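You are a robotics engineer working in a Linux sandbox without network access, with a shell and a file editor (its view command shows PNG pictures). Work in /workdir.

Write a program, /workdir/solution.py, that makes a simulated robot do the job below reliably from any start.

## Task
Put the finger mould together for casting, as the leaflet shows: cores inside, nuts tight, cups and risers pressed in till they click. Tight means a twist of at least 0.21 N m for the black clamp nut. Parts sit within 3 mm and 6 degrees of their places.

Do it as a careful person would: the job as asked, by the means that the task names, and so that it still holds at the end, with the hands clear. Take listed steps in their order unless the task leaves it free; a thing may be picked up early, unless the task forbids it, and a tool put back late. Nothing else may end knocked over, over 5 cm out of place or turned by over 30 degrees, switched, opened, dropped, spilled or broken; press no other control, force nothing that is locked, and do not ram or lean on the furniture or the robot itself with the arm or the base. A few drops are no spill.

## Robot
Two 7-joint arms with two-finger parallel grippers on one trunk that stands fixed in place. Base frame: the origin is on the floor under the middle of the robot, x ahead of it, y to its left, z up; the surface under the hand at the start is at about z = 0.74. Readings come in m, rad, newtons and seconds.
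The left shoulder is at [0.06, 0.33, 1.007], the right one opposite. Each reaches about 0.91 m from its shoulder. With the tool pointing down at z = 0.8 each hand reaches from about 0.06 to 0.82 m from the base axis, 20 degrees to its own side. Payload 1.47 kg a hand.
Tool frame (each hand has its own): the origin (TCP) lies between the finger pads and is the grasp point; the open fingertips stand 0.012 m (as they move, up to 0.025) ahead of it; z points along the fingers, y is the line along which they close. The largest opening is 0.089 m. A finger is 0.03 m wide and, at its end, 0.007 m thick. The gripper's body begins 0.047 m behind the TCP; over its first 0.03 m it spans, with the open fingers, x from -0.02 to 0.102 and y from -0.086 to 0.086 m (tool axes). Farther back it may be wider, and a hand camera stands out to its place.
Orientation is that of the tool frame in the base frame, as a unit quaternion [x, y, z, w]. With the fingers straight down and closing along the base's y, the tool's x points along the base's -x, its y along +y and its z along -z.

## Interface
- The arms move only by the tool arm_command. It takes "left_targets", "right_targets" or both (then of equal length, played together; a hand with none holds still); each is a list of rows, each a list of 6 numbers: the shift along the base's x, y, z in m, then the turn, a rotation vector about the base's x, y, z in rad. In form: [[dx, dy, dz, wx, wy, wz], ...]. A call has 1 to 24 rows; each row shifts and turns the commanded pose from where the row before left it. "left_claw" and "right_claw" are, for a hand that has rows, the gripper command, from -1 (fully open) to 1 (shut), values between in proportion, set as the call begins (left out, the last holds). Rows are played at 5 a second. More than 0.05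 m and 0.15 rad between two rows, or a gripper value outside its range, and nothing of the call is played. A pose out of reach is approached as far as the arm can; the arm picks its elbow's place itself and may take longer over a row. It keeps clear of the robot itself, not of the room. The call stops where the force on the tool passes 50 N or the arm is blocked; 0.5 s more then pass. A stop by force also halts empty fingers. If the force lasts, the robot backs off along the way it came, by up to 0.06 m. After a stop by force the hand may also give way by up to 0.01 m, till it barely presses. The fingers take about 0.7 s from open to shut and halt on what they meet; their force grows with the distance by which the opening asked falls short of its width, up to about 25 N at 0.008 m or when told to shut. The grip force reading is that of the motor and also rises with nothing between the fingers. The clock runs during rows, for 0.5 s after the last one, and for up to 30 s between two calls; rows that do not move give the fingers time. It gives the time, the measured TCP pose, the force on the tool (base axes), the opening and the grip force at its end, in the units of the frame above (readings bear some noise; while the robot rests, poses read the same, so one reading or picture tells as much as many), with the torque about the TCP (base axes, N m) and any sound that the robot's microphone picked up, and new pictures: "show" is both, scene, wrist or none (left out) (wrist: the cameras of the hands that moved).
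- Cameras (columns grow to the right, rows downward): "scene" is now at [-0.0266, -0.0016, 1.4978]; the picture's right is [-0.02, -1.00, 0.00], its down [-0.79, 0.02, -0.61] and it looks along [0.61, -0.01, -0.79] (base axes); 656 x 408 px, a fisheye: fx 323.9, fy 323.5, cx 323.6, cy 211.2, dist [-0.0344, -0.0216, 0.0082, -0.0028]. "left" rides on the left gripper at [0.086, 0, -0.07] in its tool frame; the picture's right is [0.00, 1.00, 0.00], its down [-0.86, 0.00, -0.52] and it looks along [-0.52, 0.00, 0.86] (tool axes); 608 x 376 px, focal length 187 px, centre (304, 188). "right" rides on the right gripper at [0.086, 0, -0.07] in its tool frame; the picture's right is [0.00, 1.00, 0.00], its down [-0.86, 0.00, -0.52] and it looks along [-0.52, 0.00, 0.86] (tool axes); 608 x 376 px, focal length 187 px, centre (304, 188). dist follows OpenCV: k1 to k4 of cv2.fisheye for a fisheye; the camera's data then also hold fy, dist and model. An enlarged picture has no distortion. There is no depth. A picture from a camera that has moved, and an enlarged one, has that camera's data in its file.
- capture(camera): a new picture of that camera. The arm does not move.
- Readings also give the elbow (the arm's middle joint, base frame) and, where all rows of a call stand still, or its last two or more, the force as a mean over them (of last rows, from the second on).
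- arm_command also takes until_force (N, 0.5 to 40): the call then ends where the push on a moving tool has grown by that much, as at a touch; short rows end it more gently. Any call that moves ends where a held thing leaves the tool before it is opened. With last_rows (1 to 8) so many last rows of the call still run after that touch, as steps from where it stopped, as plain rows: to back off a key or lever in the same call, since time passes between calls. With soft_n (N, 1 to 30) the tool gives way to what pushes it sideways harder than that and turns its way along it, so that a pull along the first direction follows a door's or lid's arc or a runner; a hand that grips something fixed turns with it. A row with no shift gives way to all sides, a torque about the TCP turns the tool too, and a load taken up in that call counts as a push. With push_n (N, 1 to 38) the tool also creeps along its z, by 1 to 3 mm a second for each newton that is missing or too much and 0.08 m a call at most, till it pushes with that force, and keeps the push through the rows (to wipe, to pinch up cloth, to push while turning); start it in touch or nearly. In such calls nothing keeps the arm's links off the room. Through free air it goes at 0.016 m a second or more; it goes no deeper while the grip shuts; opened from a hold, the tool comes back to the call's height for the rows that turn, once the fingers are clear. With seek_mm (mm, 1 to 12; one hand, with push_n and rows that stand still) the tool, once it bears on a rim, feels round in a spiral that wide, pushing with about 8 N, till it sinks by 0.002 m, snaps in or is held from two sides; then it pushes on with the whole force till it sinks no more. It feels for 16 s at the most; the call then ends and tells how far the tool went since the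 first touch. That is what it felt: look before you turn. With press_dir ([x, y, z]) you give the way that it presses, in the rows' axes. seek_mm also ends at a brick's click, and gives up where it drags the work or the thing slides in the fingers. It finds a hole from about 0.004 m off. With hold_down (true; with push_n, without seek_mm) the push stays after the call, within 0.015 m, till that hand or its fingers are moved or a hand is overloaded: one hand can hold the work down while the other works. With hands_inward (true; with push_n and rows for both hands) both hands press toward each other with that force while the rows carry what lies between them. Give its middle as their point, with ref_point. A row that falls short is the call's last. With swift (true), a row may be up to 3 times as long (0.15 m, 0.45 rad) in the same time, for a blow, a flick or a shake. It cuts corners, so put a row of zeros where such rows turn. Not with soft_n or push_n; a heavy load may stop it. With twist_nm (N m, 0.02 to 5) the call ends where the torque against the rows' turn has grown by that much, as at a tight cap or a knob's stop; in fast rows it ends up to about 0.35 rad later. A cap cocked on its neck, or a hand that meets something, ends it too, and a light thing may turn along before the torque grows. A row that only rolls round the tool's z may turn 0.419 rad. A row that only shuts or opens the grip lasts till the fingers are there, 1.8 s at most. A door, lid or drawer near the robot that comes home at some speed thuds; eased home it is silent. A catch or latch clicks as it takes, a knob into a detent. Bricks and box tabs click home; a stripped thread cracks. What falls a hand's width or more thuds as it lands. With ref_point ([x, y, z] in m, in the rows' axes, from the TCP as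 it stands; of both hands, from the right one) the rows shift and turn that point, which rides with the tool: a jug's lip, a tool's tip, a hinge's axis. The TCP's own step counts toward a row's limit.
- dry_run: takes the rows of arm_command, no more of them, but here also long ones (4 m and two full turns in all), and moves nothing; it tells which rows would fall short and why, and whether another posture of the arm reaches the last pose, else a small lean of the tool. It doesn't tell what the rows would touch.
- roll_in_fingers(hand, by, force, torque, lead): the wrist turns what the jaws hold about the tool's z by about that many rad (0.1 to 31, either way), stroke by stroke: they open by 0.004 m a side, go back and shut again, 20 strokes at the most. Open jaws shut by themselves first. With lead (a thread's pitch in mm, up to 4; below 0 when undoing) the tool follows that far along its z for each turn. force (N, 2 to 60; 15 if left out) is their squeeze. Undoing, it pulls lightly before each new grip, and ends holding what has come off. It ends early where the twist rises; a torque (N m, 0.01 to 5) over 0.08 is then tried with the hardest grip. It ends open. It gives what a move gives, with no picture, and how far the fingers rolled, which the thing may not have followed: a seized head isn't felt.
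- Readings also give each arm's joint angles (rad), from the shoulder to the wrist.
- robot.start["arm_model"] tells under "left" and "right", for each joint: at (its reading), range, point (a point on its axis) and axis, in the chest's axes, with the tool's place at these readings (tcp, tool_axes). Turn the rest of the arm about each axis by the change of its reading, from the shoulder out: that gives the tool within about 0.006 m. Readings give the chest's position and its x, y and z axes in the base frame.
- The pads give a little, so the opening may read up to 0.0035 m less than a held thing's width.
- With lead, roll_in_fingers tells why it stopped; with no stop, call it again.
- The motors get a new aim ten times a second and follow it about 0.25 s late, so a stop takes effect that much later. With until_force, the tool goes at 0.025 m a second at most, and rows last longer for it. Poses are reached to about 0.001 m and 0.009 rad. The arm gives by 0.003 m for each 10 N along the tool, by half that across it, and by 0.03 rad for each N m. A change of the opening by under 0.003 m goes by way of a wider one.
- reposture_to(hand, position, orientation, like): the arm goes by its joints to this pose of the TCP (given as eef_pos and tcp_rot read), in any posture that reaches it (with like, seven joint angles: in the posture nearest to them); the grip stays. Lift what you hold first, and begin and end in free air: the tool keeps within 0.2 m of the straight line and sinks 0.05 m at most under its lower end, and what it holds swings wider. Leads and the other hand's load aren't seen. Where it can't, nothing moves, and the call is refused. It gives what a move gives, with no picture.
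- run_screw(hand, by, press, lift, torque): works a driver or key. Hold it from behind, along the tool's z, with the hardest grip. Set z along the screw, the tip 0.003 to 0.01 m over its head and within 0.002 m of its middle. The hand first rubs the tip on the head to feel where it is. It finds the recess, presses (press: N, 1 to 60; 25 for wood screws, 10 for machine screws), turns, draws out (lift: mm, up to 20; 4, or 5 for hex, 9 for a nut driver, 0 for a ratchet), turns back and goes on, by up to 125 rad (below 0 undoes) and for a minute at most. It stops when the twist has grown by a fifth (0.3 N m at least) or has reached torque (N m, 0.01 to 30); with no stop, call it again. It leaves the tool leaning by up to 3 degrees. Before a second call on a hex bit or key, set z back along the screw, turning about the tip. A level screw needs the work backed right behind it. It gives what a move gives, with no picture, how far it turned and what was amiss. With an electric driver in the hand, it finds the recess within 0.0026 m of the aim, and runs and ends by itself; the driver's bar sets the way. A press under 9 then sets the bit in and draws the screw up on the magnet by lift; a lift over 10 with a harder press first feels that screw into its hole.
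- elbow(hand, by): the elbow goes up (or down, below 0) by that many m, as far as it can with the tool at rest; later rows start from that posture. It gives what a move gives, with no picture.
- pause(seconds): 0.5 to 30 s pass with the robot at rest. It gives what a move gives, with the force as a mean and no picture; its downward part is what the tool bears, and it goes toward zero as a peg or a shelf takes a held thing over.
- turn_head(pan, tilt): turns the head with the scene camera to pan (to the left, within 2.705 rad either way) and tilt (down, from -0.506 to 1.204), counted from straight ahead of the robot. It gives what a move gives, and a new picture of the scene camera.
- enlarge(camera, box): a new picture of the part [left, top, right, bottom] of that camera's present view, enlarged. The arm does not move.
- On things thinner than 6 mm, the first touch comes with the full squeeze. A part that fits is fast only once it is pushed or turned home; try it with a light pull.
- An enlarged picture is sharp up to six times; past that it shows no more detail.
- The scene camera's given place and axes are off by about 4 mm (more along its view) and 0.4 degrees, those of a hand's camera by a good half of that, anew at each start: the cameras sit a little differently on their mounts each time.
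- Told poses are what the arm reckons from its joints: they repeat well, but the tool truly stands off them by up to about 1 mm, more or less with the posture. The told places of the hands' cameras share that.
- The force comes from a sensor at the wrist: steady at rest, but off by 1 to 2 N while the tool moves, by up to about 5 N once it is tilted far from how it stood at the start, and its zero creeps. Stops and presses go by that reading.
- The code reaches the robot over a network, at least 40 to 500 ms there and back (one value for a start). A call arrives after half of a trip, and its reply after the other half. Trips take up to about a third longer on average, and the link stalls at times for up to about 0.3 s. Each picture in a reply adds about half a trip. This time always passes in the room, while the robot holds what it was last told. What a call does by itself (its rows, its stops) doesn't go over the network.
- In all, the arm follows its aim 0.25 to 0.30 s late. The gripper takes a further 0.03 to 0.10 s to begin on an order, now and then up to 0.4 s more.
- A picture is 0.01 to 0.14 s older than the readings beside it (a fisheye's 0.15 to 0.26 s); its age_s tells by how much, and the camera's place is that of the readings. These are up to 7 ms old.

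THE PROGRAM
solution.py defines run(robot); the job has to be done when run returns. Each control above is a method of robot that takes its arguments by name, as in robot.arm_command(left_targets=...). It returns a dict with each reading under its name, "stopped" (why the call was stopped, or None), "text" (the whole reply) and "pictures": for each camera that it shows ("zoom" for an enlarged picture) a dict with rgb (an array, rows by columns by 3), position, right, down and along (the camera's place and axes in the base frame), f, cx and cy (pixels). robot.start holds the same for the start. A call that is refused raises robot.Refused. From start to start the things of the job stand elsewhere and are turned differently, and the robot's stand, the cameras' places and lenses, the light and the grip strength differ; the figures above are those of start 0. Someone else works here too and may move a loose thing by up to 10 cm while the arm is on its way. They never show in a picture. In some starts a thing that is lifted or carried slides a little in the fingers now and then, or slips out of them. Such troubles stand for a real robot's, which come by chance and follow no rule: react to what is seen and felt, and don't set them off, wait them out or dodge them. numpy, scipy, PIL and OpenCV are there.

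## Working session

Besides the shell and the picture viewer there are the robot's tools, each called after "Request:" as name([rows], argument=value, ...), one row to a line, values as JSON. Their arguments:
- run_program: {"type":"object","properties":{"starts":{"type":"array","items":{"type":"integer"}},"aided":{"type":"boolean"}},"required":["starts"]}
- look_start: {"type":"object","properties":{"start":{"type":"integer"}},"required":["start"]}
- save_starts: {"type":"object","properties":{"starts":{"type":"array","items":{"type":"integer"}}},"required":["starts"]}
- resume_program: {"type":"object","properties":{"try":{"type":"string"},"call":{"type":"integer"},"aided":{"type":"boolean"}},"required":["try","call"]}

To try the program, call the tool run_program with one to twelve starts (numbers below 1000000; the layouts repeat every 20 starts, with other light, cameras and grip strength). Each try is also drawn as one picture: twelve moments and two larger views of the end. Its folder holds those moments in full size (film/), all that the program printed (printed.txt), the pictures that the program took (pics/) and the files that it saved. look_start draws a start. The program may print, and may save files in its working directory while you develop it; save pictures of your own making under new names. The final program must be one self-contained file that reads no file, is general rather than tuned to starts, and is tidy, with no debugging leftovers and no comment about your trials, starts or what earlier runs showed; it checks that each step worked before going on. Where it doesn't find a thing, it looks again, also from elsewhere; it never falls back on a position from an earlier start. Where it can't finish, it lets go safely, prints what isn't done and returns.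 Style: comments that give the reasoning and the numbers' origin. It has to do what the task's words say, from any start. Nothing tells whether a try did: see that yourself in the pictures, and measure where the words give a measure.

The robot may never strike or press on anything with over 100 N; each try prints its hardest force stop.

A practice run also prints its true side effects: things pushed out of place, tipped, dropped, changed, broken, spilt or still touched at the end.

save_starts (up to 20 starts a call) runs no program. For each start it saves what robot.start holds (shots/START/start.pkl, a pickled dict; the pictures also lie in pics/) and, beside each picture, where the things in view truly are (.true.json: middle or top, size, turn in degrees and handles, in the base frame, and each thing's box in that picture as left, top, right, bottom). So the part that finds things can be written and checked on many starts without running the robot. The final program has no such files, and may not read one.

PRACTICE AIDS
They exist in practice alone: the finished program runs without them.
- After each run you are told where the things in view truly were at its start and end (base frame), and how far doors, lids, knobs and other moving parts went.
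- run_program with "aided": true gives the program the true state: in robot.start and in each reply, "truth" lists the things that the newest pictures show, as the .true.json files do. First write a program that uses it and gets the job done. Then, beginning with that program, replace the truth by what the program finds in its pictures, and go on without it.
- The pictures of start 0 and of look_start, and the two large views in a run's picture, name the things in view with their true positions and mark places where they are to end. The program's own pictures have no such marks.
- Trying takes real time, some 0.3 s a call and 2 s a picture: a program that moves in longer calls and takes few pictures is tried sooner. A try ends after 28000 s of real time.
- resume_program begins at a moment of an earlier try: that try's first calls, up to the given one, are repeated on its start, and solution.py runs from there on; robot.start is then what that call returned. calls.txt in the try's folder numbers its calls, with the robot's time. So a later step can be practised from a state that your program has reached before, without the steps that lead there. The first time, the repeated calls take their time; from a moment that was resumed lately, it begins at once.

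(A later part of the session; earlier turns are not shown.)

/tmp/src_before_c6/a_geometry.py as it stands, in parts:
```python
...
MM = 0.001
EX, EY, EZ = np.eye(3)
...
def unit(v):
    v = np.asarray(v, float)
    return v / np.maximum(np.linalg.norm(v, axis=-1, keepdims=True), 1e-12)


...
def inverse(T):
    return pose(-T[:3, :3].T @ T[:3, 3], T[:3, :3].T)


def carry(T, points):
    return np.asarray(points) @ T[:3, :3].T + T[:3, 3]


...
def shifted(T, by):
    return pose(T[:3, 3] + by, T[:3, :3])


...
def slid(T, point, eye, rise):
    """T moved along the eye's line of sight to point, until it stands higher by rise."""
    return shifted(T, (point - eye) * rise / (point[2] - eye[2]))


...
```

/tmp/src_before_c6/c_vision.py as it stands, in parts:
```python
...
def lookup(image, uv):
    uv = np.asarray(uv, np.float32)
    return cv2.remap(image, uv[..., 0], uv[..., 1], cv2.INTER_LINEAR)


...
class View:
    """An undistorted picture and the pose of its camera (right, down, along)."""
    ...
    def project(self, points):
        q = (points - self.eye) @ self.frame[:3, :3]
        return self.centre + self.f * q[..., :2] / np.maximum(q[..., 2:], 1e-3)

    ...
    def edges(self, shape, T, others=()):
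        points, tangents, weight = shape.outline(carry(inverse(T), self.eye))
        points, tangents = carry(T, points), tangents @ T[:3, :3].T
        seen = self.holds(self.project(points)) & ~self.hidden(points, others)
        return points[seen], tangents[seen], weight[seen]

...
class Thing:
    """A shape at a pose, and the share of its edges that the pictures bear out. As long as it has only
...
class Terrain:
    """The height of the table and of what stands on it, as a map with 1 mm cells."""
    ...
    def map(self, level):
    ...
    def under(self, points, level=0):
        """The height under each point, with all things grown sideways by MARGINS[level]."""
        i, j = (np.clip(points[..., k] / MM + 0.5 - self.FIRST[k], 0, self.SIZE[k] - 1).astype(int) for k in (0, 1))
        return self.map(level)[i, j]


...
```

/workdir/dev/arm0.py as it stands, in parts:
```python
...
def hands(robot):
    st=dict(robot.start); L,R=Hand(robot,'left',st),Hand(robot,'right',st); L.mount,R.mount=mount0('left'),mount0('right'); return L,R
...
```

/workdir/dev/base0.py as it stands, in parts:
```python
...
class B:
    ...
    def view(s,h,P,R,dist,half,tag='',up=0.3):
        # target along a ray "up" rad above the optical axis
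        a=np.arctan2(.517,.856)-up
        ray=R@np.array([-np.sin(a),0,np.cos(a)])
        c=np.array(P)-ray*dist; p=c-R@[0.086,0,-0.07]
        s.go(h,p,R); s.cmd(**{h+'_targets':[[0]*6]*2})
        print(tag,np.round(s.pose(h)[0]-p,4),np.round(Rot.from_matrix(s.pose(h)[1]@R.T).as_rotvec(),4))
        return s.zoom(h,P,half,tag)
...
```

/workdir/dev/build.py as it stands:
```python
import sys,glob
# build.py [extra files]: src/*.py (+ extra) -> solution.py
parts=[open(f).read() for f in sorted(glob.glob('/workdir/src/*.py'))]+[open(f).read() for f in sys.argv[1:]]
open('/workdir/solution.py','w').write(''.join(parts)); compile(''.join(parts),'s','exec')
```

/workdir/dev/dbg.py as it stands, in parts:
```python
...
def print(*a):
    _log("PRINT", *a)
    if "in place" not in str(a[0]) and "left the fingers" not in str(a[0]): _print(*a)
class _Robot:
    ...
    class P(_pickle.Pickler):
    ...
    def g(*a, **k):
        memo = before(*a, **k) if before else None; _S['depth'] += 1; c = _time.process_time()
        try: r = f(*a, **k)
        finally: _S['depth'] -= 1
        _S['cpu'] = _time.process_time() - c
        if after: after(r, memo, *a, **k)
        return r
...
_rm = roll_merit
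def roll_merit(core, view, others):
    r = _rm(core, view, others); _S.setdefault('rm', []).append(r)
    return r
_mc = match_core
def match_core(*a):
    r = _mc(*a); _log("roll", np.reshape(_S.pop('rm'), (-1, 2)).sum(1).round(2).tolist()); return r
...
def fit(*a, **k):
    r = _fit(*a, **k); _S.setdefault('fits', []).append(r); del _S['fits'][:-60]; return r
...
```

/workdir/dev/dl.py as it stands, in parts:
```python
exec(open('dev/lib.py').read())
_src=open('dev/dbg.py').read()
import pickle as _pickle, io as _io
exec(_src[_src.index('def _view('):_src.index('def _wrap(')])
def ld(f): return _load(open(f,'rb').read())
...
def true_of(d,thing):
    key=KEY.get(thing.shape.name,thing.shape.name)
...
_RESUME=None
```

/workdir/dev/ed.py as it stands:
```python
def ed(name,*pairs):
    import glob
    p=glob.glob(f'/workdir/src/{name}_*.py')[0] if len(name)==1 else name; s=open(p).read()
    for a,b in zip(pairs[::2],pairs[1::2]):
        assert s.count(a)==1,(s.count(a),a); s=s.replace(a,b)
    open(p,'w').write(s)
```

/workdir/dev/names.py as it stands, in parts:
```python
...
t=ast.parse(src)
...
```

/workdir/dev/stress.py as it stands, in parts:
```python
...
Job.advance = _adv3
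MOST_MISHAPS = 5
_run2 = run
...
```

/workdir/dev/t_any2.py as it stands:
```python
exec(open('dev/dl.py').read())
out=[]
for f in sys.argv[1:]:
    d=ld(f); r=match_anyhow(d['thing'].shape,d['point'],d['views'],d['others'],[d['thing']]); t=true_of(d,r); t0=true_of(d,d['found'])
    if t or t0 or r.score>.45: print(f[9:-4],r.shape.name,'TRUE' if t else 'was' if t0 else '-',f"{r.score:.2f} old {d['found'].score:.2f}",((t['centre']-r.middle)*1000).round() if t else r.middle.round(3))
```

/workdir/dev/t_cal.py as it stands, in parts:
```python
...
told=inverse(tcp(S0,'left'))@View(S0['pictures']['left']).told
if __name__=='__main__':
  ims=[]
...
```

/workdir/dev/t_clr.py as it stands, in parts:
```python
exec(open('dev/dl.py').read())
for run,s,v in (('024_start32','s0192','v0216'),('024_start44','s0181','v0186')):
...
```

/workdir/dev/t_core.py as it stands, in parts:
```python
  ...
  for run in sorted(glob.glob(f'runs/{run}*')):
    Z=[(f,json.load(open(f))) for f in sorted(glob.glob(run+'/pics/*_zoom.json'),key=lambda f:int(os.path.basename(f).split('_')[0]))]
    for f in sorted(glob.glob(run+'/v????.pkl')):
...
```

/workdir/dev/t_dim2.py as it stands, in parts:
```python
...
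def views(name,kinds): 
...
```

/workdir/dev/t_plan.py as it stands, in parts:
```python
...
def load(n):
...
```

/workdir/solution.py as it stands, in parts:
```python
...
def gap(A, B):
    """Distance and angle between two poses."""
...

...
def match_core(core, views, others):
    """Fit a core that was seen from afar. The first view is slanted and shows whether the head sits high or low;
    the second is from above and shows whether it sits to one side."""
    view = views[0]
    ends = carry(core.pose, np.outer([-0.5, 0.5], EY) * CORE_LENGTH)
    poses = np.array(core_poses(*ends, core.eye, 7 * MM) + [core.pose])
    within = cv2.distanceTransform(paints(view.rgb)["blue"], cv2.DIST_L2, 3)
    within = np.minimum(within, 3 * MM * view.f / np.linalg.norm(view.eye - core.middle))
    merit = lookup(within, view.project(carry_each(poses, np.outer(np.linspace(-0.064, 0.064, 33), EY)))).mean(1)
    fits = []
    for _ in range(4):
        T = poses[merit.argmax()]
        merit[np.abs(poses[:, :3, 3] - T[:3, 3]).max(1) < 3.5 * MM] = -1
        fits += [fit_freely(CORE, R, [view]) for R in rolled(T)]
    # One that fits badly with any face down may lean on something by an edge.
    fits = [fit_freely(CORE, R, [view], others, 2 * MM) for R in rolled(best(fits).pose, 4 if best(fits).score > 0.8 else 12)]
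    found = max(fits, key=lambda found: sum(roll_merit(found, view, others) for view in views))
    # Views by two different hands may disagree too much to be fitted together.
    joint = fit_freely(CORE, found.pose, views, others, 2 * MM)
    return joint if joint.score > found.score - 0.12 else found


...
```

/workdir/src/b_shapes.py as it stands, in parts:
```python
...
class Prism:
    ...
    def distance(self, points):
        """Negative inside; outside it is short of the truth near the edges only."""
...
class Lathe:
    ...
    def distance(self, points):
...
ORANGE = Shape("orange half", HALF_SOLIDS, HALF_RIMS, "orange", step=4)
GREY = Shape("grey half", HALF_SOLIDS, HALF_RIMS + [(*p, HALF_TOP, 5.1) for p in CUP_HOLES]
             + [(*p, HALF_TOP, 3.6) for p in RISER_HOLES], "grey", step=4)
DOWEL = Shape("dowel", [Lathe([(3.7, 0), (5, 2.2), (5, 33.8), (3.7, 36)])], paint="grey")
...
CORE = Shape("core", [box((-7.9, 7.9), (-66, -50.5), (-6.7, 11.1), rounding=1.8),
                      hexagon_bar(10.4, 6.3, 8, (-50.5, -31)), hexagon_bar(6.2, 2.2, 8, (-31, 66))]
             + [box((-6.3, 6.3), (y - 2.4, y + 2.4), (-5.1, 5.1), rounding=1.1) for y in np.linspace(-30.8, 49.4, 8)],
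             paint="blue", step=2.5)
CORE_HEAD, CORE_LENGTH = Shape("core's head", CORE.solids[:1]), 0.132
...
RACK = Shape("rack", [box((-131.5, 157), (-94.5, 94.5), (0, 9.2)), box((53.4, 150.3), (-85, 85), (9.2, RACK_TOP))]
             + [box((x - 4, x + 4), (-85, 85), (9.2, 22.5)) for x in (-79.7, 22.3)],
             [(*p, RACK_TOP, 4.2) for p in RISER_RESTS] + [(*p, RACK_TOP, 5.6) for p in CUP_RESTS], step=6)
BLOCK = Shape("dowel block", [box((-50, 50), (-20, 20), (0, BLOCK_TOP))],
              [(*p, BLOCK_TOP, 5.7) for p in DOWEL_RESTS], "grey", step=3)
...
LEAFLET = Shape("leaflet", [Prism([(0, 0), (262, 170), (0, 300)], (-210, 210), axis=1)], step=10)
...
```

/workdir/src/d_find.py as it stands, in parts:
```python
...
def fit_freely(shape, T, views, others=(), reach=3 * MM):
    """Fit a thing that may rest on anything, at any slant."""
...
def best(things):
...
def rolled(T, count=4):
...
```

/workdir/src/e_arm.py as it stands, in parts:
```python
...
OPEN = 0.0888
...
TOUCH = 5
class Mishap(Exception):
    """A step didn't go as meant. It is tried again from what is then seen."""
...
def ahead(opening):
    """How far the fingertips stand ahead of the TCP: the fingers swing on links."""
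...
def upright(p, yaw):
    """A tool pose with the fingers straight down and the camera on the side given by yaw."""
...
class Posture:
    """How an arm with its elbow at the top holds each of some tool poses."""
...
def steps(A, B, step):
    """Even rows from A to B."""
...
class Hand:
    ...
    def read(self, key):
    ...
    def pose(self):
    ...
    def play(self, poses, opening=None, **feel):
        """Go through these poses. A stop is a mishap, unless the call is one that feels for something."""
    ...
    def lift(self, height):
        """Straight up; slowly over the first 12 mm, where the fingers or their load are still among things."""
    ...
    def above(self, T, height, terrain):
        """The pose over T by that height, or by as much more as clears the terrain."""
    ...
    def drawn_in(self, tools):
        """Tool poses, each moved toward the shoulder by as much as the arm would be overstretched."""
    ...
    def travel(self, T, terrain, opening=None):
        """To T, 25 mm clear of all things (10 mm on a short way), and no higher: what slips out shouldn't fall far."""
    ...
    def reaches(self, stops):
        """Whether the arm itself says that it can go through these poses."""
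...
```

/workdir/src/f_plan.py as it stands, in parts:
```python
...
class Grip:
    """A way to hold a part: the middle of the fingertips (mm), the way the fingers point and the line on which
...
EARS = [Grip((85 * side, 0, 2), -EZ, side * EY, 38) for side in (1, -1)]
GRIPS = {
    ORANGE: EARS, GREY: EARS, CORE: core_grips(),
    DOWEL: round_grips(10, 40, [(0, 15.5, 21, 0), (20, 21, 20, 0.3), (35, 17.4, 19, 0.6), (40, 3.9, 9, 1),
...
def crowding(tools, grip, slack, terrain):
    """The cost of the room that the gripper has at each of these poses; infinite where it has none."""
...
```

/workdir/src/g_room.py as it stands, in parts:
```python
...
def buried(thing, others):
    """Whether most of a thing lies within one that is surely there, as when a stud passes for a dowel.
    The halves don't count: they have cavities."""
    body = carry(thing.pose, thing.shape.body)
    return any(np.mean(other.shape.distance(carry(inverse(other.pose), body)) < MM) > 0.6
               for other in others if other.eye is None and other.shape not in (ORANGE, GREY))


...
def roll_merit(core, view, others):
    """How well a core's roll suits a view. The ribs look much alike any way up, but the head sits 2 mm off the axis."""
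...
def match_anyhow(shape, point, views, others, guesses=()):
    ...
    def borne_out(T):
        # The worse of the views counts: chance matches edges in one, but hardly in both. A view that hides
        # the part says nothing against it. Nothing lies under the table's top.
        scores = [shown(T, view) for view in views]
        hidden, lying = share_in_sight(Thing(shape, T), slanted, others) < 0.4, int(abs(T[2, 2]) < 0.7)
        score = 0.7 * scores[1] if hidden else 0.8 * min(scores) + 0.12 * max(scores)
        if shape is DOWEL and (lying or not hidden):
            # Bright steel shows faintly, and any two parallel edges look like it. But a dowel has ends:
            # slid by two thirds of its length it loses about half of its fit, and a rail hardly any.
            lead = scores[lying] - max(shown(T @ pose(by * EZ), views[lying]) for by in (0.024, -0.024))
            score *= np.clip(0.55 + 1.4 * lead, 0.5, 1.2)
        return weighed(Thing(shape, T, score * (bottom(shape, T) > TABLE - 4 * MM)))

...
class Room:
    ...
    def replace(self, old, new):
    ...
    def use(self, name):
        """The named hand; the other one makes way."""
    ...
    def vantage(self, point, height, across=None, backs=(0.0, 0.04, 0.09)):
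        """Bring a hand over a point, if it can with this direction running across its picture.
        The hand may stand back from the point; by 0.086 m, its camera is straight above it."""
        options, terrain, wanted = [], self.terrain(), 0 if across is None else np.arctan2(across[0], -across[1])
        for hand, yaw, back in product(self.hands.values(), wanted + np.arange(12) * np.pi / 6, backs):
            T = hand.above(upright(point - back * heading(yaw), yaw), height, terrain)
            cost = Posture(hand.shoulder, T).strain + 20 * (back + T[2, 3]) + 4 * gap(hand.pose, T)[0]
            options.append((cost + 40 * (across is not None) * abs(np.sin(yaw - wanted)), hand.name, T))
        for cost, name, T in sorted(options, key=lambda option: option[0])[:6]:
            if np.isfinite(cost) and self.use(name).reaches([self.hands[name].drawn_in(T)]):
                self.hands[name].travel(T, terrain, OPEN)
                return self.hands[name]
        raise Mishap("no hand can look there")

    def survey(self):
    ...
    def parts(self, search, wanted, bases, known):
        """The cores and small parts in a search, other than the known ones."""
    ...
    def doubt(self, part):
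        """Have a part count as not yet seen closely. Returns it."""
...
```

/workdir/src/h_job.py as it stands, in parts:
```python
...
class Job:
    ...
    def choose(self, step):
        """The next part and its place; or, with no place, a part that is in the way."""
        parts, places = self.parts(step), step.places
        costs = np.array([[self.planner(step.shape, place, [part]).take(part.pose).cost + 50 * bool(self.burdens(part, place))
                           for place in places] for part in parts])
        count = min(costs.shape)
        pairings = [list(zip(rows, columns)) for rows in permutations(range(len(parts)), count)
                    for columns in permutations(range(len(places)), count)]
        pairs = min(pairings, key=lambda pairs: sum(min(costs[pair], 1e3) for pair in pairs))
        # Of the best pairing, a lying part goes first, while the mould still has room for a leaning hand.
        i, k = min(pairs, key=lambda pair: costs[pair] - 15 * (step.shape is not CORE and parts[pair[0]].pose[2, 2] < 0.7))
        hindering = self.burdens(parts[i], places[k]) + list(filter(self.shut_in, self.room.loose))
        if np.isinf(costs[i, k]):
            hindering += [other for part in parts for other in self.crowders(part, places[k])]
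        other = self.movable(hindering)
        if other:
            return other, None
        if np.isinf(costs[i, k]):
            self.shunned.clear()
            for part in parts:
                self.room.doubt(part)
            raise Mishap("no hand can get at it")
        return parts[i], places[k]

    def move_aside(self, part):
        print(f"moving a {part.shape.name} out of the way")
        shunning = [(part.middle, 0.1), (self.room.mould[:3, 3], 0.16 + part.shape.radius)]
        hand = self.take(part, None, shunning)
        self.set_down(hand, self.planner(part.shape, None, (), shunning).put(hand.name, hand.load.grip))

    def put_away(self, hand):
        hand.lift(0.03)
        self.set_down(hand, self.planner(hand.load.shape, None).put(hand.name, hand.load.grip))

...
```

View /workdir/pics/a.png

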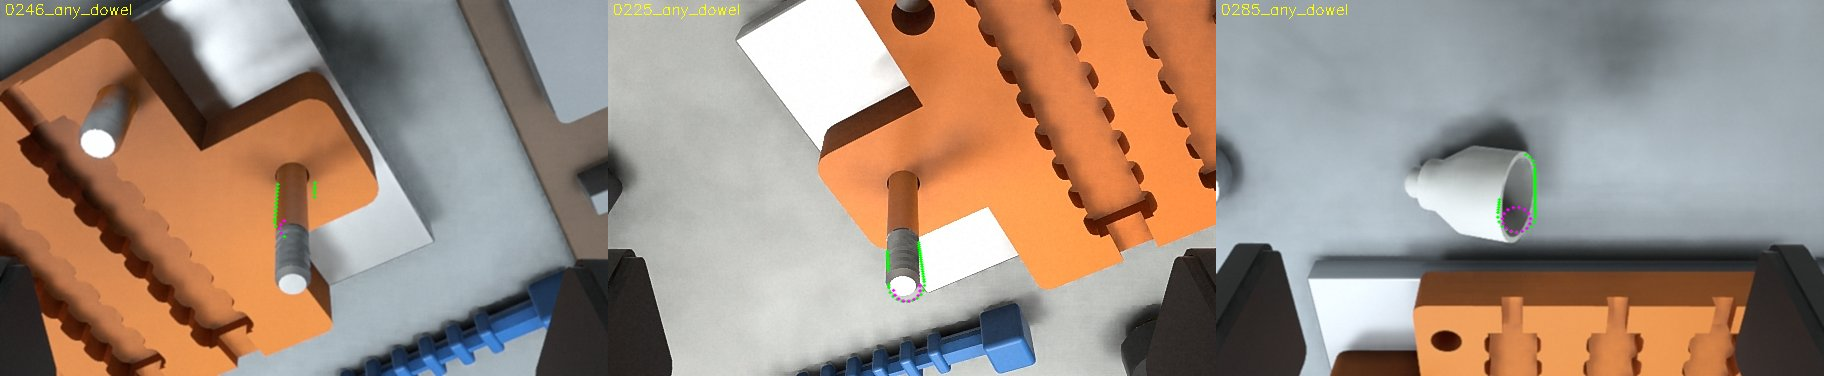

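```bash
cd /workdir; cat > /tmp/e1.py <<'EOF'
exec(open('dev/ed.py').read())
ed('g', '''    """Whether most of a thing lies within one that is surely there, as when a stud passes for a dowel.
    The halves don't count: they have cavities."""
    body = carry(thing.pose, thing.shape.body)
    return any(np.mean(other.shape.distance(carry(inverse(other.pose), body)) < MM) > 0.6
               for other in others if other.eye is None and other.shape not in (ORANGE, GREY))
''', '''    """Whether a third of a thing lies within one that is surely there, as when a stud passes for a dowel.
    Things with holes or cavities to take a part don't count."""
    body = carry(thing.pose, thing.shape.body)
    return any(np.mean(other.shape.distance(carry(inverse(other.pose), body)) < 0) > 1 / 3
               for other in others if other.eye is None and other.shape not in (ORANGE, GREY, RACK, BLOCK, LEAFLET))


def borrowed(thing, view, others):
    """The share of a thing's outline that runs within 1 mm of another thing's, and so proves nothing."""
    own = view.project(view.edges(thing.shape, thing.pose, others)[0])
    taken = np.zeros(view.size[::-1], np.uint8)
    for other in others:
        points, tangents, _ = view.edges(other.shape, other.pose)
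        dashes = view.project(points[:, None] + tangents[:, None] * other.shape.step * np.array([[-0.5], [0.5]]))
        cv2.polylines(taken, dashes.round().astype(np.int32), False, 1, 1 + int(2 * MM * view.f / np.linalg.norm(view.eye - thing.middle)))
    return lookup(taken, own[None]).mean() if len(own) else 0.0
''',
'''            score *= np.clip(0.55 + 1.4 * lead, 0.5, 1.2)
''','''            score *= np.clip(0.55 + 1.4 * lead, 0.5, 1.2) * min(1, 1.35 - borrowed(Thing(shape, T), views[lying], others))
''')
ed('h', '''        if np.isinf(costs[i, k]):
            self.shunned.clear()
            for part in parts:
                self.room.doubt(part)
''', '''        if np.isinf(costs[i, k]):
            self.shunned.clear()
            if parts[i].eye is None and parts[i].shape not in (ORANGE, GREY):
                self.rake(parts[i])
            for part in parts:
                self.room.doubt(part)
''',
'''    def put_away(self, hand):''', '''    def rake(self, part):
        """Drag a part that the fingers can't get round 35 mm toward free space, under their shut tips.
        A long part goes lengthwise, since it would roll out from under them."""
        room, shape, terrain = self.room, part.shape, self.room.terrain([part])
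        axis, drag = part.pose[:3, 1 if shape is CORE else 2], np.linspace(0, 0.035, 8)[:, None]
        ways = [unit(side * axis * [1, 1, 0]) for side in (1, -1)] if abs(axis[2]) < 0.7 else map(heading, np.arange(12) * np.pi / 6)
        top, options = part.middle * [1, 1, 0] + Terrain([part]).under(part.middle) * EZ, []
        for way in ways:
            bodies = carry(part.pose, shape.body) + (drag * way)[:, None]
            blocked = [np.mean(terrain.under(bodies, level) > bodies[..., 2]) for level in (0, -1)]
            for hand, quarter, x, y in product(room.hands.values(), range(4), (0, 12, -12), (0, 4, -4)):
                T = upright(top, np.arctan2(way[1], way[0]) + quarter * np.pi / 2) @ pose((x * MM, y * MM, -ahead(0)))
                tools = np.array([shifted(T, by) for by in drag * way])
                cost = np.max(crowding(tools, SHUT, 0, terrain) + Posture(hand.shoulder, tools).strain)
                options.append((cost + 60 * blocked[0] + 10 * blocked[1] + 0.05 * abs(x) + 0.2 * abs(y), hand.name, tools))
        cost, name, tools = min(options, key=lambda option: option[0])
        if np.isfinite(cost):
            print(f"dragging the {shape.name} into the open")
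            hand = room.use(name)
            hand.travel(hand.above(tools[0], 0.015, room.terrain()), room.terrain(), 0)
            hand.play(steps(hand.aim, shifted(tools[0], -4 * MM * EZ), 2 * MM), until_force=TOUCH)
            by = (tools[-1] - tools[0])[:3, 3]
            hand.play(steps(hand.aim, shifted(hand.aim, by), 3 * MM), until_force=15)
            hand.lift(0.05)
            part.pose = shifted(part.pose, by)
            room.replace(part, room.doubt(Thing(shape, part.pose)))
            room.last_known[shape] = part.middle

    def put_away(self, hand):''',
'''print(f"moving a {part.shape.name} out of the way")''', '''print(f"moving the {part.shape.name} out of the way")''')
ed('f', '''GRIPS = {
''', '''SHUT = Grip((0, 0, 0), -EZ, EY, 0)
GRIPS = {
''')
ed('h', '''            part.pose = shifted(part.pose, by)
            room.replace(part, room.doubt(Thing(shape, part.pose)))
            room.last_known[shape] = part.middle
''', '''            room.replace(part, room.doubt(Thing(shape, shifted(part.pose, by))))
            room.last_known[shape] = part.middle + by
''')
EOF
python3 /tmp/e1.py;  (python3 dev/t_any2.py $(ls runs/024_start{32,44}/v*a.pkl) > /tmp/a1.txt &  python3 dev/t_any2.py $(ls runs/024_start{43,37,35}/v*a.pkl) > /tmp/a2.txt; wait); cat /tmp/a1.txt /tmp/a2.txt | cut -c1-80; ls dev; cat dev/res*.py 2>/dev/null | head -20
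```

```text
start32/v0103a dowel TRUE 0.84 old 0.70 [-1. -0. -0.]
start32/v0128a dowel TRUE 0.90 old 0.75 [-0.  1.  0.]
start32/v0180a dowel TRUE 0.70 old 0.58 [-0. -2.  0.]
start32/v0208a dowel TRUE 0.61 old 0.51 [-1. -1. -5.]
start32/v0212a dowel TRUE 0.67 old 0.56 [-0. -2.  0.]
start32/v0238a dowel - 0.66 old 0.66 [0.47  0.025 0.77 ]
start44/v0113a dowel TRUE 1.06 old 0.89 [ 0. -1. -0.]
start44/v0118a dowel TRUE 0.99 old 0.83 [ 0. -0. -0.]
start44/v0155a dowel TRUE 0.57 old 0.47 [-1. -3. -7.]
start44/v0259a dowel TRUE 0.59 old 0.49 [-2. -1. -5.]
start44/v0263a dowel TRUE 0.69 old 0.60 [-1. -1.  0.]
start44/v0293a dowel TRUE 0.72 old 0.70 [-0. -0.  0.]
start35/v0118a dowel TRUE 1.03 old 0.86 [ 1. -1. -0.]
start35/v0122a dowel TRUE 1.05 old 0.87 [ 0. -0. -0.]
start35/v0175a dowel TRUE 0.77 old 0.67 [-0.  0. -2.]
start37/v0132a dowel TRUE 1.04 old 0.86 [-1. -0. -0.]
start37/v0136a dowel TRUE 0.92 old 0.77 [-1.  1.  0.]
start37/v0175a dowel TRUE 1.01 old 0.84 [-2.  1.  0.]
start37/v0247a dowel TRUE 1.04 old 0.86 [-2.  0. -0.]
start43/v0165a dowel TRUE 0.88 old 0.74 [-0.  0. -0.]
start43/v0169a dowel TRUE 0.82 old 0.74 [-1. -0.  3.]
start43/v0211a dowel TRUE 0.81 old 0.67 [1. 1. 0.]
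start43/v0271a dowel TRUE 0.94 old 0.78 [0. 1. 0.]
start43/v0325a dowel TRUE 1.03 old 0.86 [0. 0. 0.]
arm0.py
base0.py
build.py
cal0.pkl
cand0.pkl
cand1.pkl
cand10.pkl
cand11.pkl
cand12.pkl
cand13.pkl
cand14.pkl
cand15.pkl
cand16.pkl
cand17.pkl
cand18.pkl
cand19.pkl
cand2.pkl
cand3.pkl
cand4.pkl
cand5.pkl
cand6.pkl
cand7.pkl
cand8.pkl
cand9.pkl
crop.py
dbg.py
dims.py
dl.py
ds.py
ed.py
found0.pkl
found1.pkl
found10.pkl
found11.pkl
found12.pkl
found13.pkl
found14.pkl
found15.pkl
found16.pkl
found17.pkl
found18.pkl
found19.pkl
found2.pkl
found3.pkl
found4.pkl
found5.pkl
found6.pkl
found7.pkl
found8.pkl
found9.pkl
lg.sh
lib.py
meas.py
mosaic.py
names.py
plan_all.sh
pr.sh
resume.py
rows.pkl
sheet.py
stress.py
t_any.py
t_any2.py
t_any3.py
t_bar.py
t_cal.py
t_cal2.py
t_cand.py
t_cand2.py
t_cand3.py
t_chk.py
t_clr.py
t_core.py
t_dim.py
t_dim2.py
t_dim3.py
t_err.py
t_err2.py
t_find.py
t_flip.py
t_hand.py
t_hull.py
t_jaw.py
t_leaf.py
t_left.py
t_miss.py
t_mos.py
t_plan.py
t_roll.py
x1.py
x10.py
x2.py
x3.py
x4.py
x5.py
x6.py
x7.py
x8.py
x9.py
xh.py
import sys,zlib,base64,subprocess
# resume.py runs/X/sNNNN.pkl : build a debug solution that goes on from that state
open('/tmp/res.py','w').write('_RESUME = %r\n'%base64.b64encode(zlib.compress(open(sys.argv[1],'rb').read())).decode())
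subprocess.run(['python3','/workdir/dev/build.py','/workdir/dev/dbg.py','/tmp/res.py',*sys.argv[2:]])
```

```bash
cd /workdir; cat > /tmp/e1.py <<'EOF'
exec(open('dev/ed.py').read())
ed('g', '''        for cost, name, T in sorted(options, key=lambda option: option[0])[:6]:
            if np.isfinite(cost) and self.use(name).reaches([self.hands[name].drawn_in(T)]):
                self.hands[name].travel(T, terrain, OPEN)
                return self.hands[name]
        raise Mishap("no hand can look there")
''', '''        options = [(name, T) for cost, name, T in sorted(options, key=lambda option: option[0])[:8] if np.isfinite(cost)]
        if not options:
            raise Mishap("no hand can look there")
        name, T = next(((name, T) for name, T in options if self.use(name).reaches([T])), options[0])
        self.use(name).travel(T, terrain, OPEN)
        return self.hands[name]
''')
ed('h', '''            self.shunned.clear()
            if parts[i].eye is None''', '''            self.shunned.clear()
            self.room.last_known[step.shape] = parts[i].middle
            if parts[i].eye is None''')
EOF
python3 /tmp/e1.py; ls runs/024_start44/pics | head -8; cat runs/024_start44/pics/$(ls runs/024_start44/pics | grep json | sed -n 30p); echo; grep -c " roll " runs/02[1-4]*/log.txt | tr '\n' ' '; grep -A1 " roll " runs/024_start44/log.txt | cut -c1-200; grep "FORCED" runs/024_start44/log.txt
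```

```text
000_left.json
000_left.png
000_right.json
000_right.png
000_scene.json
000_scene.png
001_zoom.json
001_zoom.png
{"position": [-0.0325, 0.0105, 1.4917], "right": [0.1495, -0.9888, 0.0], "down": [-0.8326, -0.1259, -0.5394], "along": [0.5333, 0.0807, -0.8421], "f": 1603.0, "cx": 153.1, "cy": 113.7, "age_s": 0.199}
runs/021_start26/log.txt:8 runs/021_start31/log.txt:8 runs/021_start33/log.txt:5 runs/021_start34/log.txt:5 runs/022_start22/log.txt:4 runs/022_start23/log.txt:10 runs/022_start36/log.txt:6 runs/022_start39/log.txt:4 runs/023_start21/log.txt:9 runs/023_start24/log.txt:3 runs/023_start29/log.txt:4 runs/023_start30/log.txt:3 runs/024_start32/log.txt:3 runs/024_start35/log.txt:9 runs/024_start37/log.txt:4 runs/024_start38/log.txt:11 runs/024_start41/log.txt:7 runs/024_start43/log.txt:3 runs/024_start44/log.txt:6 runs/024_start56/log.txt:9     78 c29   roll [5.52, 3.35, 4.64, 4.24]
    78 c29   seen core 0.89 [440.7 203.5 746.5] yaw -5.3 z [-0.01, 0.022, 1.0] moved [-0.49  0.27  0.99] true[-0.32  0.5   0.71]
    85 c33   roll [5.45, 3.51, 5.06, 3.39]
    85 c33   seen core 0.88 [ 564.8 -143.9  766.5] yaw 160.1 z [-0.004, 0.017, 1.0] moved [ 0.3  -0.29 -0.29] true[-0.21  0.15  0.72]
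    92 c37   roll [5.37, 3.32, 4.41, 3.6]
    92 c37   seen core 0.87 [ 455.7 -177.7  764. ] yaw -76.6 z [-0.121, -0.0, 0.993] moved [-0.23  0.75  0.5 ] true[-0.55  0.27  0.22]
--
   826 c319  roll [5.53, 3.48, 4.54, 4.04]
   826 c319  seen core 0.87 [384.4 293.6 746.3] yaw -28.8 z [0.001, 0.02, 1.0] moved [-0.61  1.64 -0.36] true[-0.61 -0.36  0.54]
--
  1026 c414   roll [5.27, 3.69, 4.41, 4.07]
  1026 c414   seen core 0.79 [376.5 260.1 746.4] yaw -6.0 z [-0.007, 0.023, 1.0] moved [-0.13 -0.01  0.75] true[-0.55  0.18  0.6 ]
--
  1144 c469   roll [4.31, 2.74, 4.47, 3.59]
  1144 c469   seen core 0.77 [ 486.5 -190.1  766.2] yaw -81.2 z [-0.004, -0.05, 0.999] moved [1.49 1.2  3.97] true[0.46 1.8  4.36]
   127 c54    FORCED DROP orange half row 6/12 at [0.364, 0.12, 0.81]
   329 c132   FORCED DROP dowel row 3/10 at [0.618, 0.023, 0.83]
   716 c277   FORCED DROP dowel row 12/31 at [0.562, -0.063, 0.837]
  1092 c451   FORCED DROP core row 5/15 at [0.411, -0.15, 0.846]
```

```bash
cd /workdir; cat > dev/t_core2.py <<'EOF'
exec(open('dev/dl.py').read())
import re,json,copy
from PIL import Image
def cases(run):
    js=sorted(glob.glob(run+'/pics/*_zoom.json')); P=[json.load(open(j)) for j in js]
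    for m in re.finditer(r' c(\d+) +roll (\[.*\])',open(run+'/log.txt').read()):
        d=ld(f"{run}/v{int(m[1]):04d}.pkl"); v=d['view']
        k=min(range(len(P)),key=lambda k:np.linalg.norm(P[k]['position']-v.told[:3,3])+abs(P[k]['f']-v.f)*1e-5)
        p={a:np.array(b) if isinstance(b,list) else b for a,b in P[k-1].items()}; p['rgb']=np.array(Image.open(js[k-1][:-4]+'png').convert('RGB'))
        u=View(p); D=u.told@inverse(v.told); u.frame=D@v.frame; u.blinds=[Thing(b.shape,D@b.pose) for b in v.blinds]
        yield int(m[1]),eval(m[2]),d,[u,v]
if __name__=='__main__':
  for run in sys.argv[1:]:
    for c,old,d,views in cases(run):
        f=d['found']; o=d['others']; out=[]
        for R in rolled(f.pose,2):
            a=fit_freely(CORE,R,views[:1],o,2*MM)
            j=best([fit_freely(CORE,slid(a.pose,a.middle,views[0].eye,r),views,o,2*MM) for r in (0,.004,-.004)])
            out.append([sum(roll_merit(a,v,o) for v in views), j.score]+[fit(CORE_HEAD,j.pose,[v],0.3*MM,0.01,1.5*MM,others=[j,*o]).score for v in views])
        print(run[-2:],c,np.round(np.subtract(*out),2).tolist(),np.round(out[0][1],2), 'slant',round(abs(unit(views[0].eye-f.middle)@f.pose[:3,0]),2))
EOF
(python3 dev/t_core2.py runs/024_start{44,35,38} > /tmp/a1.txt & python3 dev/t_core2.py runs/022_start23 runs/021_start26 runs/024_start56 > /tmp/a2.txt; wait); paste -d'|' /tmp/a1.txt /tmp/a2.txt
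```

```text
44 29 [0.89, 0.06, 0.5, 0.19] 0.89 slant 0.61|23 30 [0.45, 0.03, 0.24, 0.28] 0.88 slant 0.39
44 33 [0.36, 0.03, 0.32, 0.19] 0.88 slant 0.37|23 35 [0.85, 0.02, 0.71, 0.01] 0.88 slant 0.72
44 37 [0.93, 0.05, 0.43, 0.17] 0.87 slant 0.62|23 39 [0.83, 0.03, 0.65, -0.01] 0.88 slant 0.6
44 319 [0.97, 0.04, 0.54, 0.21] 0.87 slant 0.61|23 274 [0.75, 0.03, 0.34, 0.01] 0.86 slant 0.51
44 414 [0.96, 0.02, 0.51, -0.44] 0.76 slant 0.61|23 354 [0.91, 0.06, 0.62, 0.12] 0.88 slant 0.61
44 469 [0.18, -0.04, -0.42, -0.32] 0.64 slant 0.57|23 471 [0.81, 0.04, 0.52, -0.05] 0.85 slant 0.61
35 32 [1.21, 0.04, 0.55, 0.12] 0.86 slant 0.63|23 530 [0.61, 0.01, 0.67, -0.0] 0.85 slant 0.62
35 38 [1.13, 0.05, 0.63, 0.35] 0.85 slant 0.6|23 587 [0.59, 0.01, 0.59, -0.03] 0.89 slant 0.62
35 42 [0.96, 0.06, 0.54, 0.05] 0.83 slant 0.62|23 645 [0.7, 0.02, 0.56, 0.09] 0.88 slant 0.62
35 226 [1.03, 0.07, 0.53, 0.4] 0.85 slant 0.62|23 667 [0.79, 0.04, 0.64, 0.22] 0.89 slant 0.61
35 248 [0.82, 0.05, 0.48, 0.16] 0.87 slant 0.58|26 31 [0.69, 0.02, 0.23, 0.09] 0.83 slant 0.61
35 289 [0.89, 0.06, 0.56, 0.16] 0.87 slant 0.59|26 38 [2.02, 0.03, 0.37, 0.58] 0.41 slant 0.8
35 345 [1.95, 0.09, 0.77, 0.77] 0.89 slant 0.82|26 43 [1.6, 0.06, 0.76, 0.59] 0.84 slant 0.9
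35 373 [1.77, 0.05, 0.7, 0.55] 0.74 slant 0.81|26 65 [1.91, 0.1, 0.71, 0.79] 0.86 slant 0.83
35 401 [1.0, 0.02, 0.7, -0.1] 0.8 slant 0.63|26 157 [1.88, 0.09, 0.67, 0.79] 0.81 slant 0.83
38 29 [0.77, 0.06, 0.65, 0.0] 0.85 slant 0.59|26 203 [0.82, 0.03, 0.65, -0.07] 0.84 slant 0.6
38 36 [0.69, 0.05, 0.54, -0.05] 0.87 slant 0.62|26 264 [1.82, 0.07, 0.68, 0.75] 0.87 slant 0.82
38 40 [1.2, 0.04, 0.64, 0.5] 0.82 slant 0.67|26 288 [0.9, 0.06, 0.49, 0.05] 0.86 slant 0.59
38 260 [1.4, 0.1, 0.68, 0.24] 0.84 slant 0.9|56 30 [0.86, 0.02, 0.58, 0.23] 0.86 slant 0.62
38 308 [0.8, 0.02, 0.52, -0.06] 0.85 slant 0.61|56 35 [0.75, -0.08, 0.73, 0.18] 0.68 slant 0.61
38 337 [0.95, 0.05, 0.58, 0.19] 0.85 slant 0.63|56 42 [1.71, 0.07, 0.69, 0.68] 0.84 slant 0.8
38 374 [1.24, 0.11, 0.61, 0.32] 0.83 slant 0.88|56 225 [0.41, 0.01, 0.61, -0.14] 0.76 slant 0.61
38 388 [1.54, 0.12, 0.63, 0.42] 0.8 slant 0.91|56 290 [1.66, 0.07, 0.66, 0.73] 0.83 slant 0.82
38 421 [1.88, 0.09, 0.72, 0.79] 0.76 slant 0.8|56 322 [0.87, 0.05, 0.64, 0.24] 0.85 slant 0.58
38 446 [1.57, 0.04, 0.74, 0.07] 0.65 slant 0.8|56 368 [0.76, 0.05, 0.56, 0.24] 0.83 slant 0.6
38 479 [1.01, 0.06, 0.48, 0.19] 0.89 slant 0.62|56 395 [1.67, 0.1, 0.65, 0.73] 0.84 slant 0.82
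|56 423 [0.81, 0.04, 0.59, 0.06] 0.81 slant 0.59
```

```bash
cd /workdir; cat > /tmp/e1.py <<'EOF'
exec(open('dev/ed.py').read())
ed('g', '''def roll_merit(core, view, others):
    """How well a core's roll suits a view. The ribs look much alike any way up, but the head sits 2 mm off the axis."""
    core = fit_freely(CORE, core.pose, [view], others)
    return 2 * core.score + fit(CORE_HEAD, core.pose, [view], 0.3 * MM, 0.01, 1.5 * MM, others=[core, *others]).score
''', '''def roll_merit(core, joint, view, others):
    """How well a core's roll suits a view, fitted to it alone and as fitted to all views together.
    The ribs look much alike any way up, but the head sits 2 mm off the axis."""
    alone = fit_freely(CORE, core.pose, [view], others)
    return 2 * alone.score + sum(fit(CORE_HEAD, whole.pose, [view], 0.3 * MM, 0.01, 1.5 * MM, others=[whole, *others]).score
                                 for whole in (alone, joint))
''', '''    found = max(fits, key=lambda found: sum(roll_merit(found, view, others) for view in views))
    # Views by two different hands may disagree too much to be fitted together.
    joint = fit_freely(CORE, found.pose, views, others, 2 * MM)
''', '''    joints = [best([fit_freely(CORE, slid(found.pose, found.middle, view.eye, rise), views, others, 2 * MM)
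                    for rise in (0, 4 * MM, -4 * MM)]) for found in fits]
    found, joint = max(zip(fits, joints), key=lambda pair: sum(roll_merit(*pair, view, others) for view in views))
    # Views by two different hands may disagree too much to be fitted together.
''')
s=open('dev/dbg.py').read().replace('def roll_merit(core, view, others):\n    r = _rm(core, view, others)','def roll_merit(*a):\n    r = _rm(*a)'); open('dev/dbg.py','w').write(s)
EOF
python3 /tmp/e1.py; cat > dev/t_core3.py <<'EOF'
exec(open('dev/t_core2.py').read().split("if __name__")[0])
for run in sys.argv[1:]:
    for c,old,d,views in cases(run):
        r=match_core(d['thing'],views,d['others']); g=gap(r.pose,d['found'].pose); t=true_of(d,r)
        print(f"{run[-2:]}.{c}:{r.score:.2f},{g[0]*1e3:.1f}mm,{g[1]:.2f}" + (f",dz{(r.middle-t['centre'])[2]*1e3:.1f}" if t else ''),end='  ')
EOF
(python3 dev/t_core3.py runs/024_start{44,35,38} > /tmp/a1.txt & python3 dev/t_core3.py runs/021_start31 runs/021_start26 runs/024_start56 > /tmp/a2.txt; wait); cat /tmp/a1.txt /tmp/a2.txt; python3 dev/resume.py runs/024_start43/s0325.pkl dev/stress.py; sed -i 's/^MOST_MISHAPS = 5/MOST_MISHAPS = 10/' solution.py; echo '_DROPS={}; _RUN=(DOWEL,)' >> solution.py; python3 dev/names.py 1
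```

```text
44.29:0.89,0.0mm,0.00,dz0.7  44.33:0.88,0.0mm,0.00,dz0.7  44.37:0.86,0.0mm,0.00,dz0.2  44.319:0.87,0.0mm,0.00,dz0.5  44.414:0.91,0.9mm,0.03,dz1.4  44.469:0.85,0.0mm,3.14,dz-0.1  35.32:0.86,0.2mm,0.00,dz0.7  35.38:0.85,0.4mm,0.01,dz0.6  35.42:0.84,0.4mm,0.01,dz0.1  35.226:0.85,0.1mm,0.00,dz-0.7  35.248:0.87,0.1mm,0.00,dz-0.4  35.289:0.87,0.1mm,0.00,dz-0.2  35.345:0.89,0.0mm,0.00,dz-0.4  35.373:0.88,0.0mm,0.00,dz0.0  35.401:0.92,1.3mm,0.03,dz-0.9  38.29:0.86,0.1mm,0.00,dz-0.7  38.36:0.87,0.2mm,0.00,dz0.0  38.40:0.81,0.2mm,0.00,dz-0.1  38.260:0.84,0.0mm,0.00,dz0.6  38.308:0.85,0.1mm,0.00,dz-0.1  38.337:0.85,0.0mm,0.00,dz-0.1  38.374:0.82,0.0mm,0.00,dz0.4  38.388:0.79,0.4mm,0.06,dz0.0  38.421:0.76,2.0mm,0.01,dz-0.9  38.446:0.90,0.0mm,0.00,dz0.0  38.479:0.89,0.0mm,0.00,dz0.0  31.30:0.86,0.1mm,0.00,dz-0.1  31.34:0.87,0.1mm,0.00,dz-0.3  31.41:0.87,0.1mm,0.00,dz-0.7  31.125:0.92,0.1mm,0.00,dz-1.2  31.168:0.87,0.0mm,0.00,dz0.0  31.195:0.86,0.0mm,0.00,dz0.6  31.240:0.91,0.1mm,0.00,dz0.1  31.268:0.91,0.0mm,0.00,dz0.5  26.31:0.83,0.0mm,0.00,dz-0.5  26.38:0.89,4.1mm,0.01,dz-2.3  26.43:0.84,0.4mm,0.00,dz1.1  26.65:0.86,0.1mm,0.00,dz-0.2  26.157:0.82,0.1mm,0.00,dz0.7  26.203:0.84,0.0mm,0.00,dz0.4  26.264:0.86,0.1mm,0.00,dz0.1  26.288:0.86,0.0mm,0.00,dz0.3  56.30:0.86,0.0mm,0.00,dz0.1  56.35:0.90,0.1mm,0.00,dz0.6  56.42:0.84,0.4mm,0.01,dz0.8  56.225:0.76,0.0mm,0.00,dz1.1  56.290:0.83,0.3mm,0.00,dz0.1  56.322:0.85,0.0mm,0.00,dz-0.1  56.368:0.83,0.1mm,0.00,dz0.0  56.395:0.84,0.0mm,0.00,dz-0.5  56.423:0.81,0.1mm,0.00,dz0.6  unused ['persistent_id', 'reducer_override', 'persistent_load']
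unused local _draw {'t'}
unused local _stock {'m', 'r'}
unused local _inhand {'r', 'job', 'd'}
unused local outline {'eye'}
Traceback (most recent call last):
  File "/workdir/dev/resume.py", line 3, in <module>
    open('/tmp/res.py','w').write('_RESUME = %r\n'%base64.b64encode(zlib.compress(open(sys.argv[1],'rb').read())).decode())
                                                                                  ~~~~^^^^^^^^^^^^^^^^^^
FileNotFoundError: [Errno 2] No such file or directory: 'runs/024_start43/s0325.pkl'
```

```bash
cd /workdir; ls runs/024_start43/s0*.pkl | tail -6; python3 dev/resume.py runs/024_start43/s0271.pkl dev/stress.py; echo '
_DROPS={}; _RUN=(DOWEL,); MOST_MISHAPS=10' >> solution.py; grep -n "^27[01]\b" runs/024_start43/calls.txt | cut -c1-100; sed -n 270,273p runs/024_start43/calls.txt | cut -c1-100
```

```text
runs/024_start43/s0151.pkl
runs/024_start43/s0186.pkl
runs/024_start43/s0230.pkl
runs/024_start43/s0257.pkl
runs/024_start43/s0271.pkl
runs/024_start43/s0293.pkl
270:270 615.8 s arm_command
271:271 615.9 s enlarge
270 615.8 s arm_command
271 615.9 s enlarge
272 627.1 s arm_command
273 628.1 s turn_head
```

Request:
resume_program(try="024_start43", call=271, aided=true)

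```text
start 43: the program crashed; ended at 616 s after 0 calls; force stops 0; side effects: none; picture: runs/025_start43/film.png
truly, at the start (base frame, m): clamp plate middle [0.525, 0.155, 0.773], turned -90.0 degrees; orange mould half middle [0.378, 0.382, 0.748], turned -82.0 degrees; grey mould half middle [0.593, 0.447, 0.748], turned -4.0 degrees; finger core middle [0.378, -0.008, 0.766], turned 43.0 degrees; finger core middle [0.41, -0.081, 0.767], turned -87.0 degrees; finger core middle [0.477, -0.223, 0.748], turned 114.0 degrees; steel dowel middle [0.34, 0.197, 0.762], turned -95.0 degrees; clamp washer middle [0.619, 0.294, 0.744], turned 154.0 degrees; steel dowel middle [0.387, 0.089, 0.758], turned 178.0 degrees; clamp washer middle [0.437, 0.074, 0.744], turned 109.0 degrees; pouring cup middle [0.665, -0.179, 0.758], turned -44.0 degrees; vent riser middle [0.664, -0.031, 0.746], turned -51.0 degrees; pouring cup middle [0.626, -0.064, 0.751], turned -85.0 degrees; vent riser middle [0.609, -0.242, 0.761], turned -37.0 degrees; pouring cup middle [0.632, 0.105, 0.758], turned 22.0 degrees; vent riser middle [0.668, -0.102, 0.761], turned 10.0 degrees
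truly, at the end (base frame, m): clamp plate middle [0.525, 0.155, 0.773], turned -90.0 degrees; orange mould half middle [0.525, 0.154, 0.758], turned -90.0 degrees; grey mould half middle [0.593, 0.447, 0.748], turned -4.0 degrees; finger core middle [0.378, -0.008, 0.766], turned 43.0 degrees; finger core middle [0.41, -0.081, 0.767], turned -87.0 degrees; finger core middle [0.477, -0.223, 0.748], turned 114.0 degrees; steel dowel middle [0.555, 0.06, 0.755], turned 158.0 degrees; clamp washer middle [0.619, 0.294, 0.744], turned 154.0 degrees; steel dowel middle [0.567, 0.099, 0.768], turned 177.0 degrees; clamp washer middle [0.437, 0.074, 0.744], turned 109.0 degrees; pouring cup middle [0.665, -0.179, 0.758], turned -44.0 degrees; vent riser middle [0.664, -0.031, 0.746], turned -51.0 degrees; pouring cup middle [0.626, -0.064, 0.751], turned -85.0 degrees; vent riser middle [0.609, -0.242, 0.761], turned -37.0 degrees; pouring cup middle [0.619, 0.203, 0.752], turned 13.0 degrees; vent riser middle [0.668, -0.102, 0.761], turned 10.0 degrees
Traceback (most recent call last):
  File "solution.py", line 2602, in run
    rng = _D['rng'] = np.random.default_rng(int(robot.start["pictures"]["scene"]["rgb"][::7, ::7].astype(int).sum()))
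                                                ~~~~~~~~~~~~~~~~~~~~~~~^^^^^^^^^
KeyError: 'scene'
```

```bash
cd /workdir; d=$(ls -d runs/* | tail -1); echo $d; cut -c1-190 $d/log.txt | tail -60
```

```text
runs/025_start43cut: runs/025_start43/log.txt: No such file or directory
```

```bash
cd /workdir; cat > /tmp/only.py <<'EOF'

_do = Job.do
Job.do = lambda job, step: _do(job, step) if step.shape is DOWEL else None
EOF
python3 dev/resume.py runs/024_start43/s0271.pkl /tmp/only.py
```

```text
(no output)
```

Request:
resume_program(try="024_start43", call=271, aided=true)

```text
start 43: the program ran to its end; ended at 663 s after 18 calls; force stops 0; side effects: none; picture: runs/026_start43/film.png
truly, at the start (base frame, m): clamp plate middle [0.525, 0.155, 0.773], turned -90.0 degrees; orange mould half middle [0.378, 0.382, 0.748], turned -82.0 degrees; grey mould half middle [0.593, 0.447, 0.748], turned -4.0 degrees; finger core middle [0.378, -0.008, 0.766], turned 43.0 degrees; finger core middle [0.41, -0.081, 0.767], turned -87.0 degrees; finger core middle [0.477, -0.223, 0.748], turned 114.0 degrees; steel dowel middle [0.34, 0.197, 0.762], turned -95.0 degrees; clamp washer middle [0.619, 0.294, 0.744], turned 154.0 degrees; steel dowel middle [0.387, 0.089, 0.758], turned 178.0 degrees; clamp washer middle [0.437, 0.074, 0.744], turned 109.0 degrees; pouring cup middle [0.665, -0.179, 0.758], turned -44.0 degrees; vent riser middle [0.664, -0.031, 0.746], turned -51.0 degrees; pouring cup middle [0.626, -0.064, 0.751], turned -85.0 degrees; vent riser middle [0.609, -0.242, 0.761], turned -37.0 degrees; pouring cup middle [0.632, 0.105, 0.758], turned 22.0 degrees; vent riser middle [0.668, -0.102, 0.761], turned 10.0 degrees
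truly, at the end (base frame, m): clamp plate middle [0.525, 0.155, 0.773], turned -90.0 degrees; orange mould half middle [0.525, 0.154, 0.758], turned -90.0 degrees; grey mould half middle [0.593, 0.447, 0.748], turned -4.0 degrees; finger core middle [0.378, -0.008, 0.766], turned 43.0 degrees; finger core middle [0.41, -0.081, 0.767], turned -87.0 degrees; finger core middle [0.477, -0.223, 0.748], turned 114.0 degrees; steel dowel middle [0.555, 0.06, 0.755], turned 158.0 degrees; clamp washer middle [0.619, 0.294, 0.744], turned 154.0 degrees; steel dowel middle [0.567, 0.099, 0.768], turned 177.0 degrees; clamp washer middle [0.437, 0.074, 0.744], turned 109.0 degrees; vent riser middle [0.664, -0.031, 0.746], turned -51.0 degrees; pouring cup middle [0.626, -0.064, 0.751], turned -85.0 degrees; pouring cup middle [0.619, 0.203, 0.752], turned 13.0 degrees; black clamp nut middle [0.654, 0.027, 0.75], turned -41.0 degrees; black clamp nut middle [0.416, 0.137, 0.75], turned -44.0 degrees; dowel block middle [0.337, 0.171, 0.748], turned -94.0 degrees
                 ~~~~^^^^^^^^^^^^^^^^^^^^^
  File "solution.py", line 384, in __init__
    axes = Rotation.from_matrix(np.array([picture[k] for k in ("right", "down", "along")]).T).as_matrix()
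                                          ~~~~~~~^^^
TypeError: string indices must be integers, not 'str'
```

```bash
cd /workdir; d=$(ls -d runs/* | tail -1); echo $d; cut -c1-190 $d/log.txt | tail -60
```

```text
runs/026_start43
     0 c271 ADVANCE dowel
   622 c281  stock cpu 25 rack:0.90 dowel block:0.78 clutter:1.00 clutter:1.00 leaflet:1.00 clamp plate:1.00 orange half:1.00 dowel:1.00 grey half:0.76 riser:0.80 riser:0.79 nut:0.77 nut:1.0
   622 c281  HUNT dowel
   663 c289   anyhow 0.18 cpu 3
   663 c289   seen dowel 0.18 [233.6 281.2 771.8] yaw 85.2 z [0.015, 0.821, 0.57] moved [ -8.1  -26.29  37.15] true[-333.11  197.01   14.09]
   663 c289   comb dowel [0.39 0.09]
   663 c289 Traceback (most recent call last):
  File "solution.py", line 2568, in run
    try: _run(robot)
         ~~~~^^^^^^^
  File "solution.py", line 2415, in run
    job.do(step)
    ~~~~~~^^^^^^
  File "solution.py", line 2574, in <lambda>
    Job.do = lambda job, step: _do(job, step) if step.shape is DOWEL else None
                               ~~~^^^^^^^^^^^
  File "solution.py", line 1981, in do
    self.advance(step)
    ~~~~~~~~~~~~^^^^^^
  File "solution.py", line 2485, in g
    try: r = f(*a, **k)
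             ~^^^^^^^^^
  File "solution.py", line 2002, in advance
    room.hunt(step.shape)
    ~~~~~~~~~^^^^^^^^^^^^
  File "solution.py", line 2485, in g
    try: r = f(*a, **k)
             ~^^^^^^^^^
  File "solution.py", line 1835, in hunt
    points = [last + (floor(last) + 5 * MM - last[2]) * EZ] + self.search.leftovers(self.search_table(self.first), floor, last)
                                                                                    ~~~~~~~~~~~~~~~~~^^^^^^^^^^^^
  File "solution.py", line 1695, in search_table
    return Search(mosaic([View(picture, self.stand) for picture in pictures], NEAR_RIGHT, FAR_LEFT))
                          ~~~~^^^^^^^^^^^^^^^^^^^^^
  File "solution.py", line 384, in __init__
    axes = Rotation.from_matrix(np.array([picture[k] for k in ("right", "down", "along")]).T).as_matrix()
                                          ~~~~~~~^^^
TypeError: string indices must be integers, not 'str'

   663 c289 END cpu 30.910578086
```

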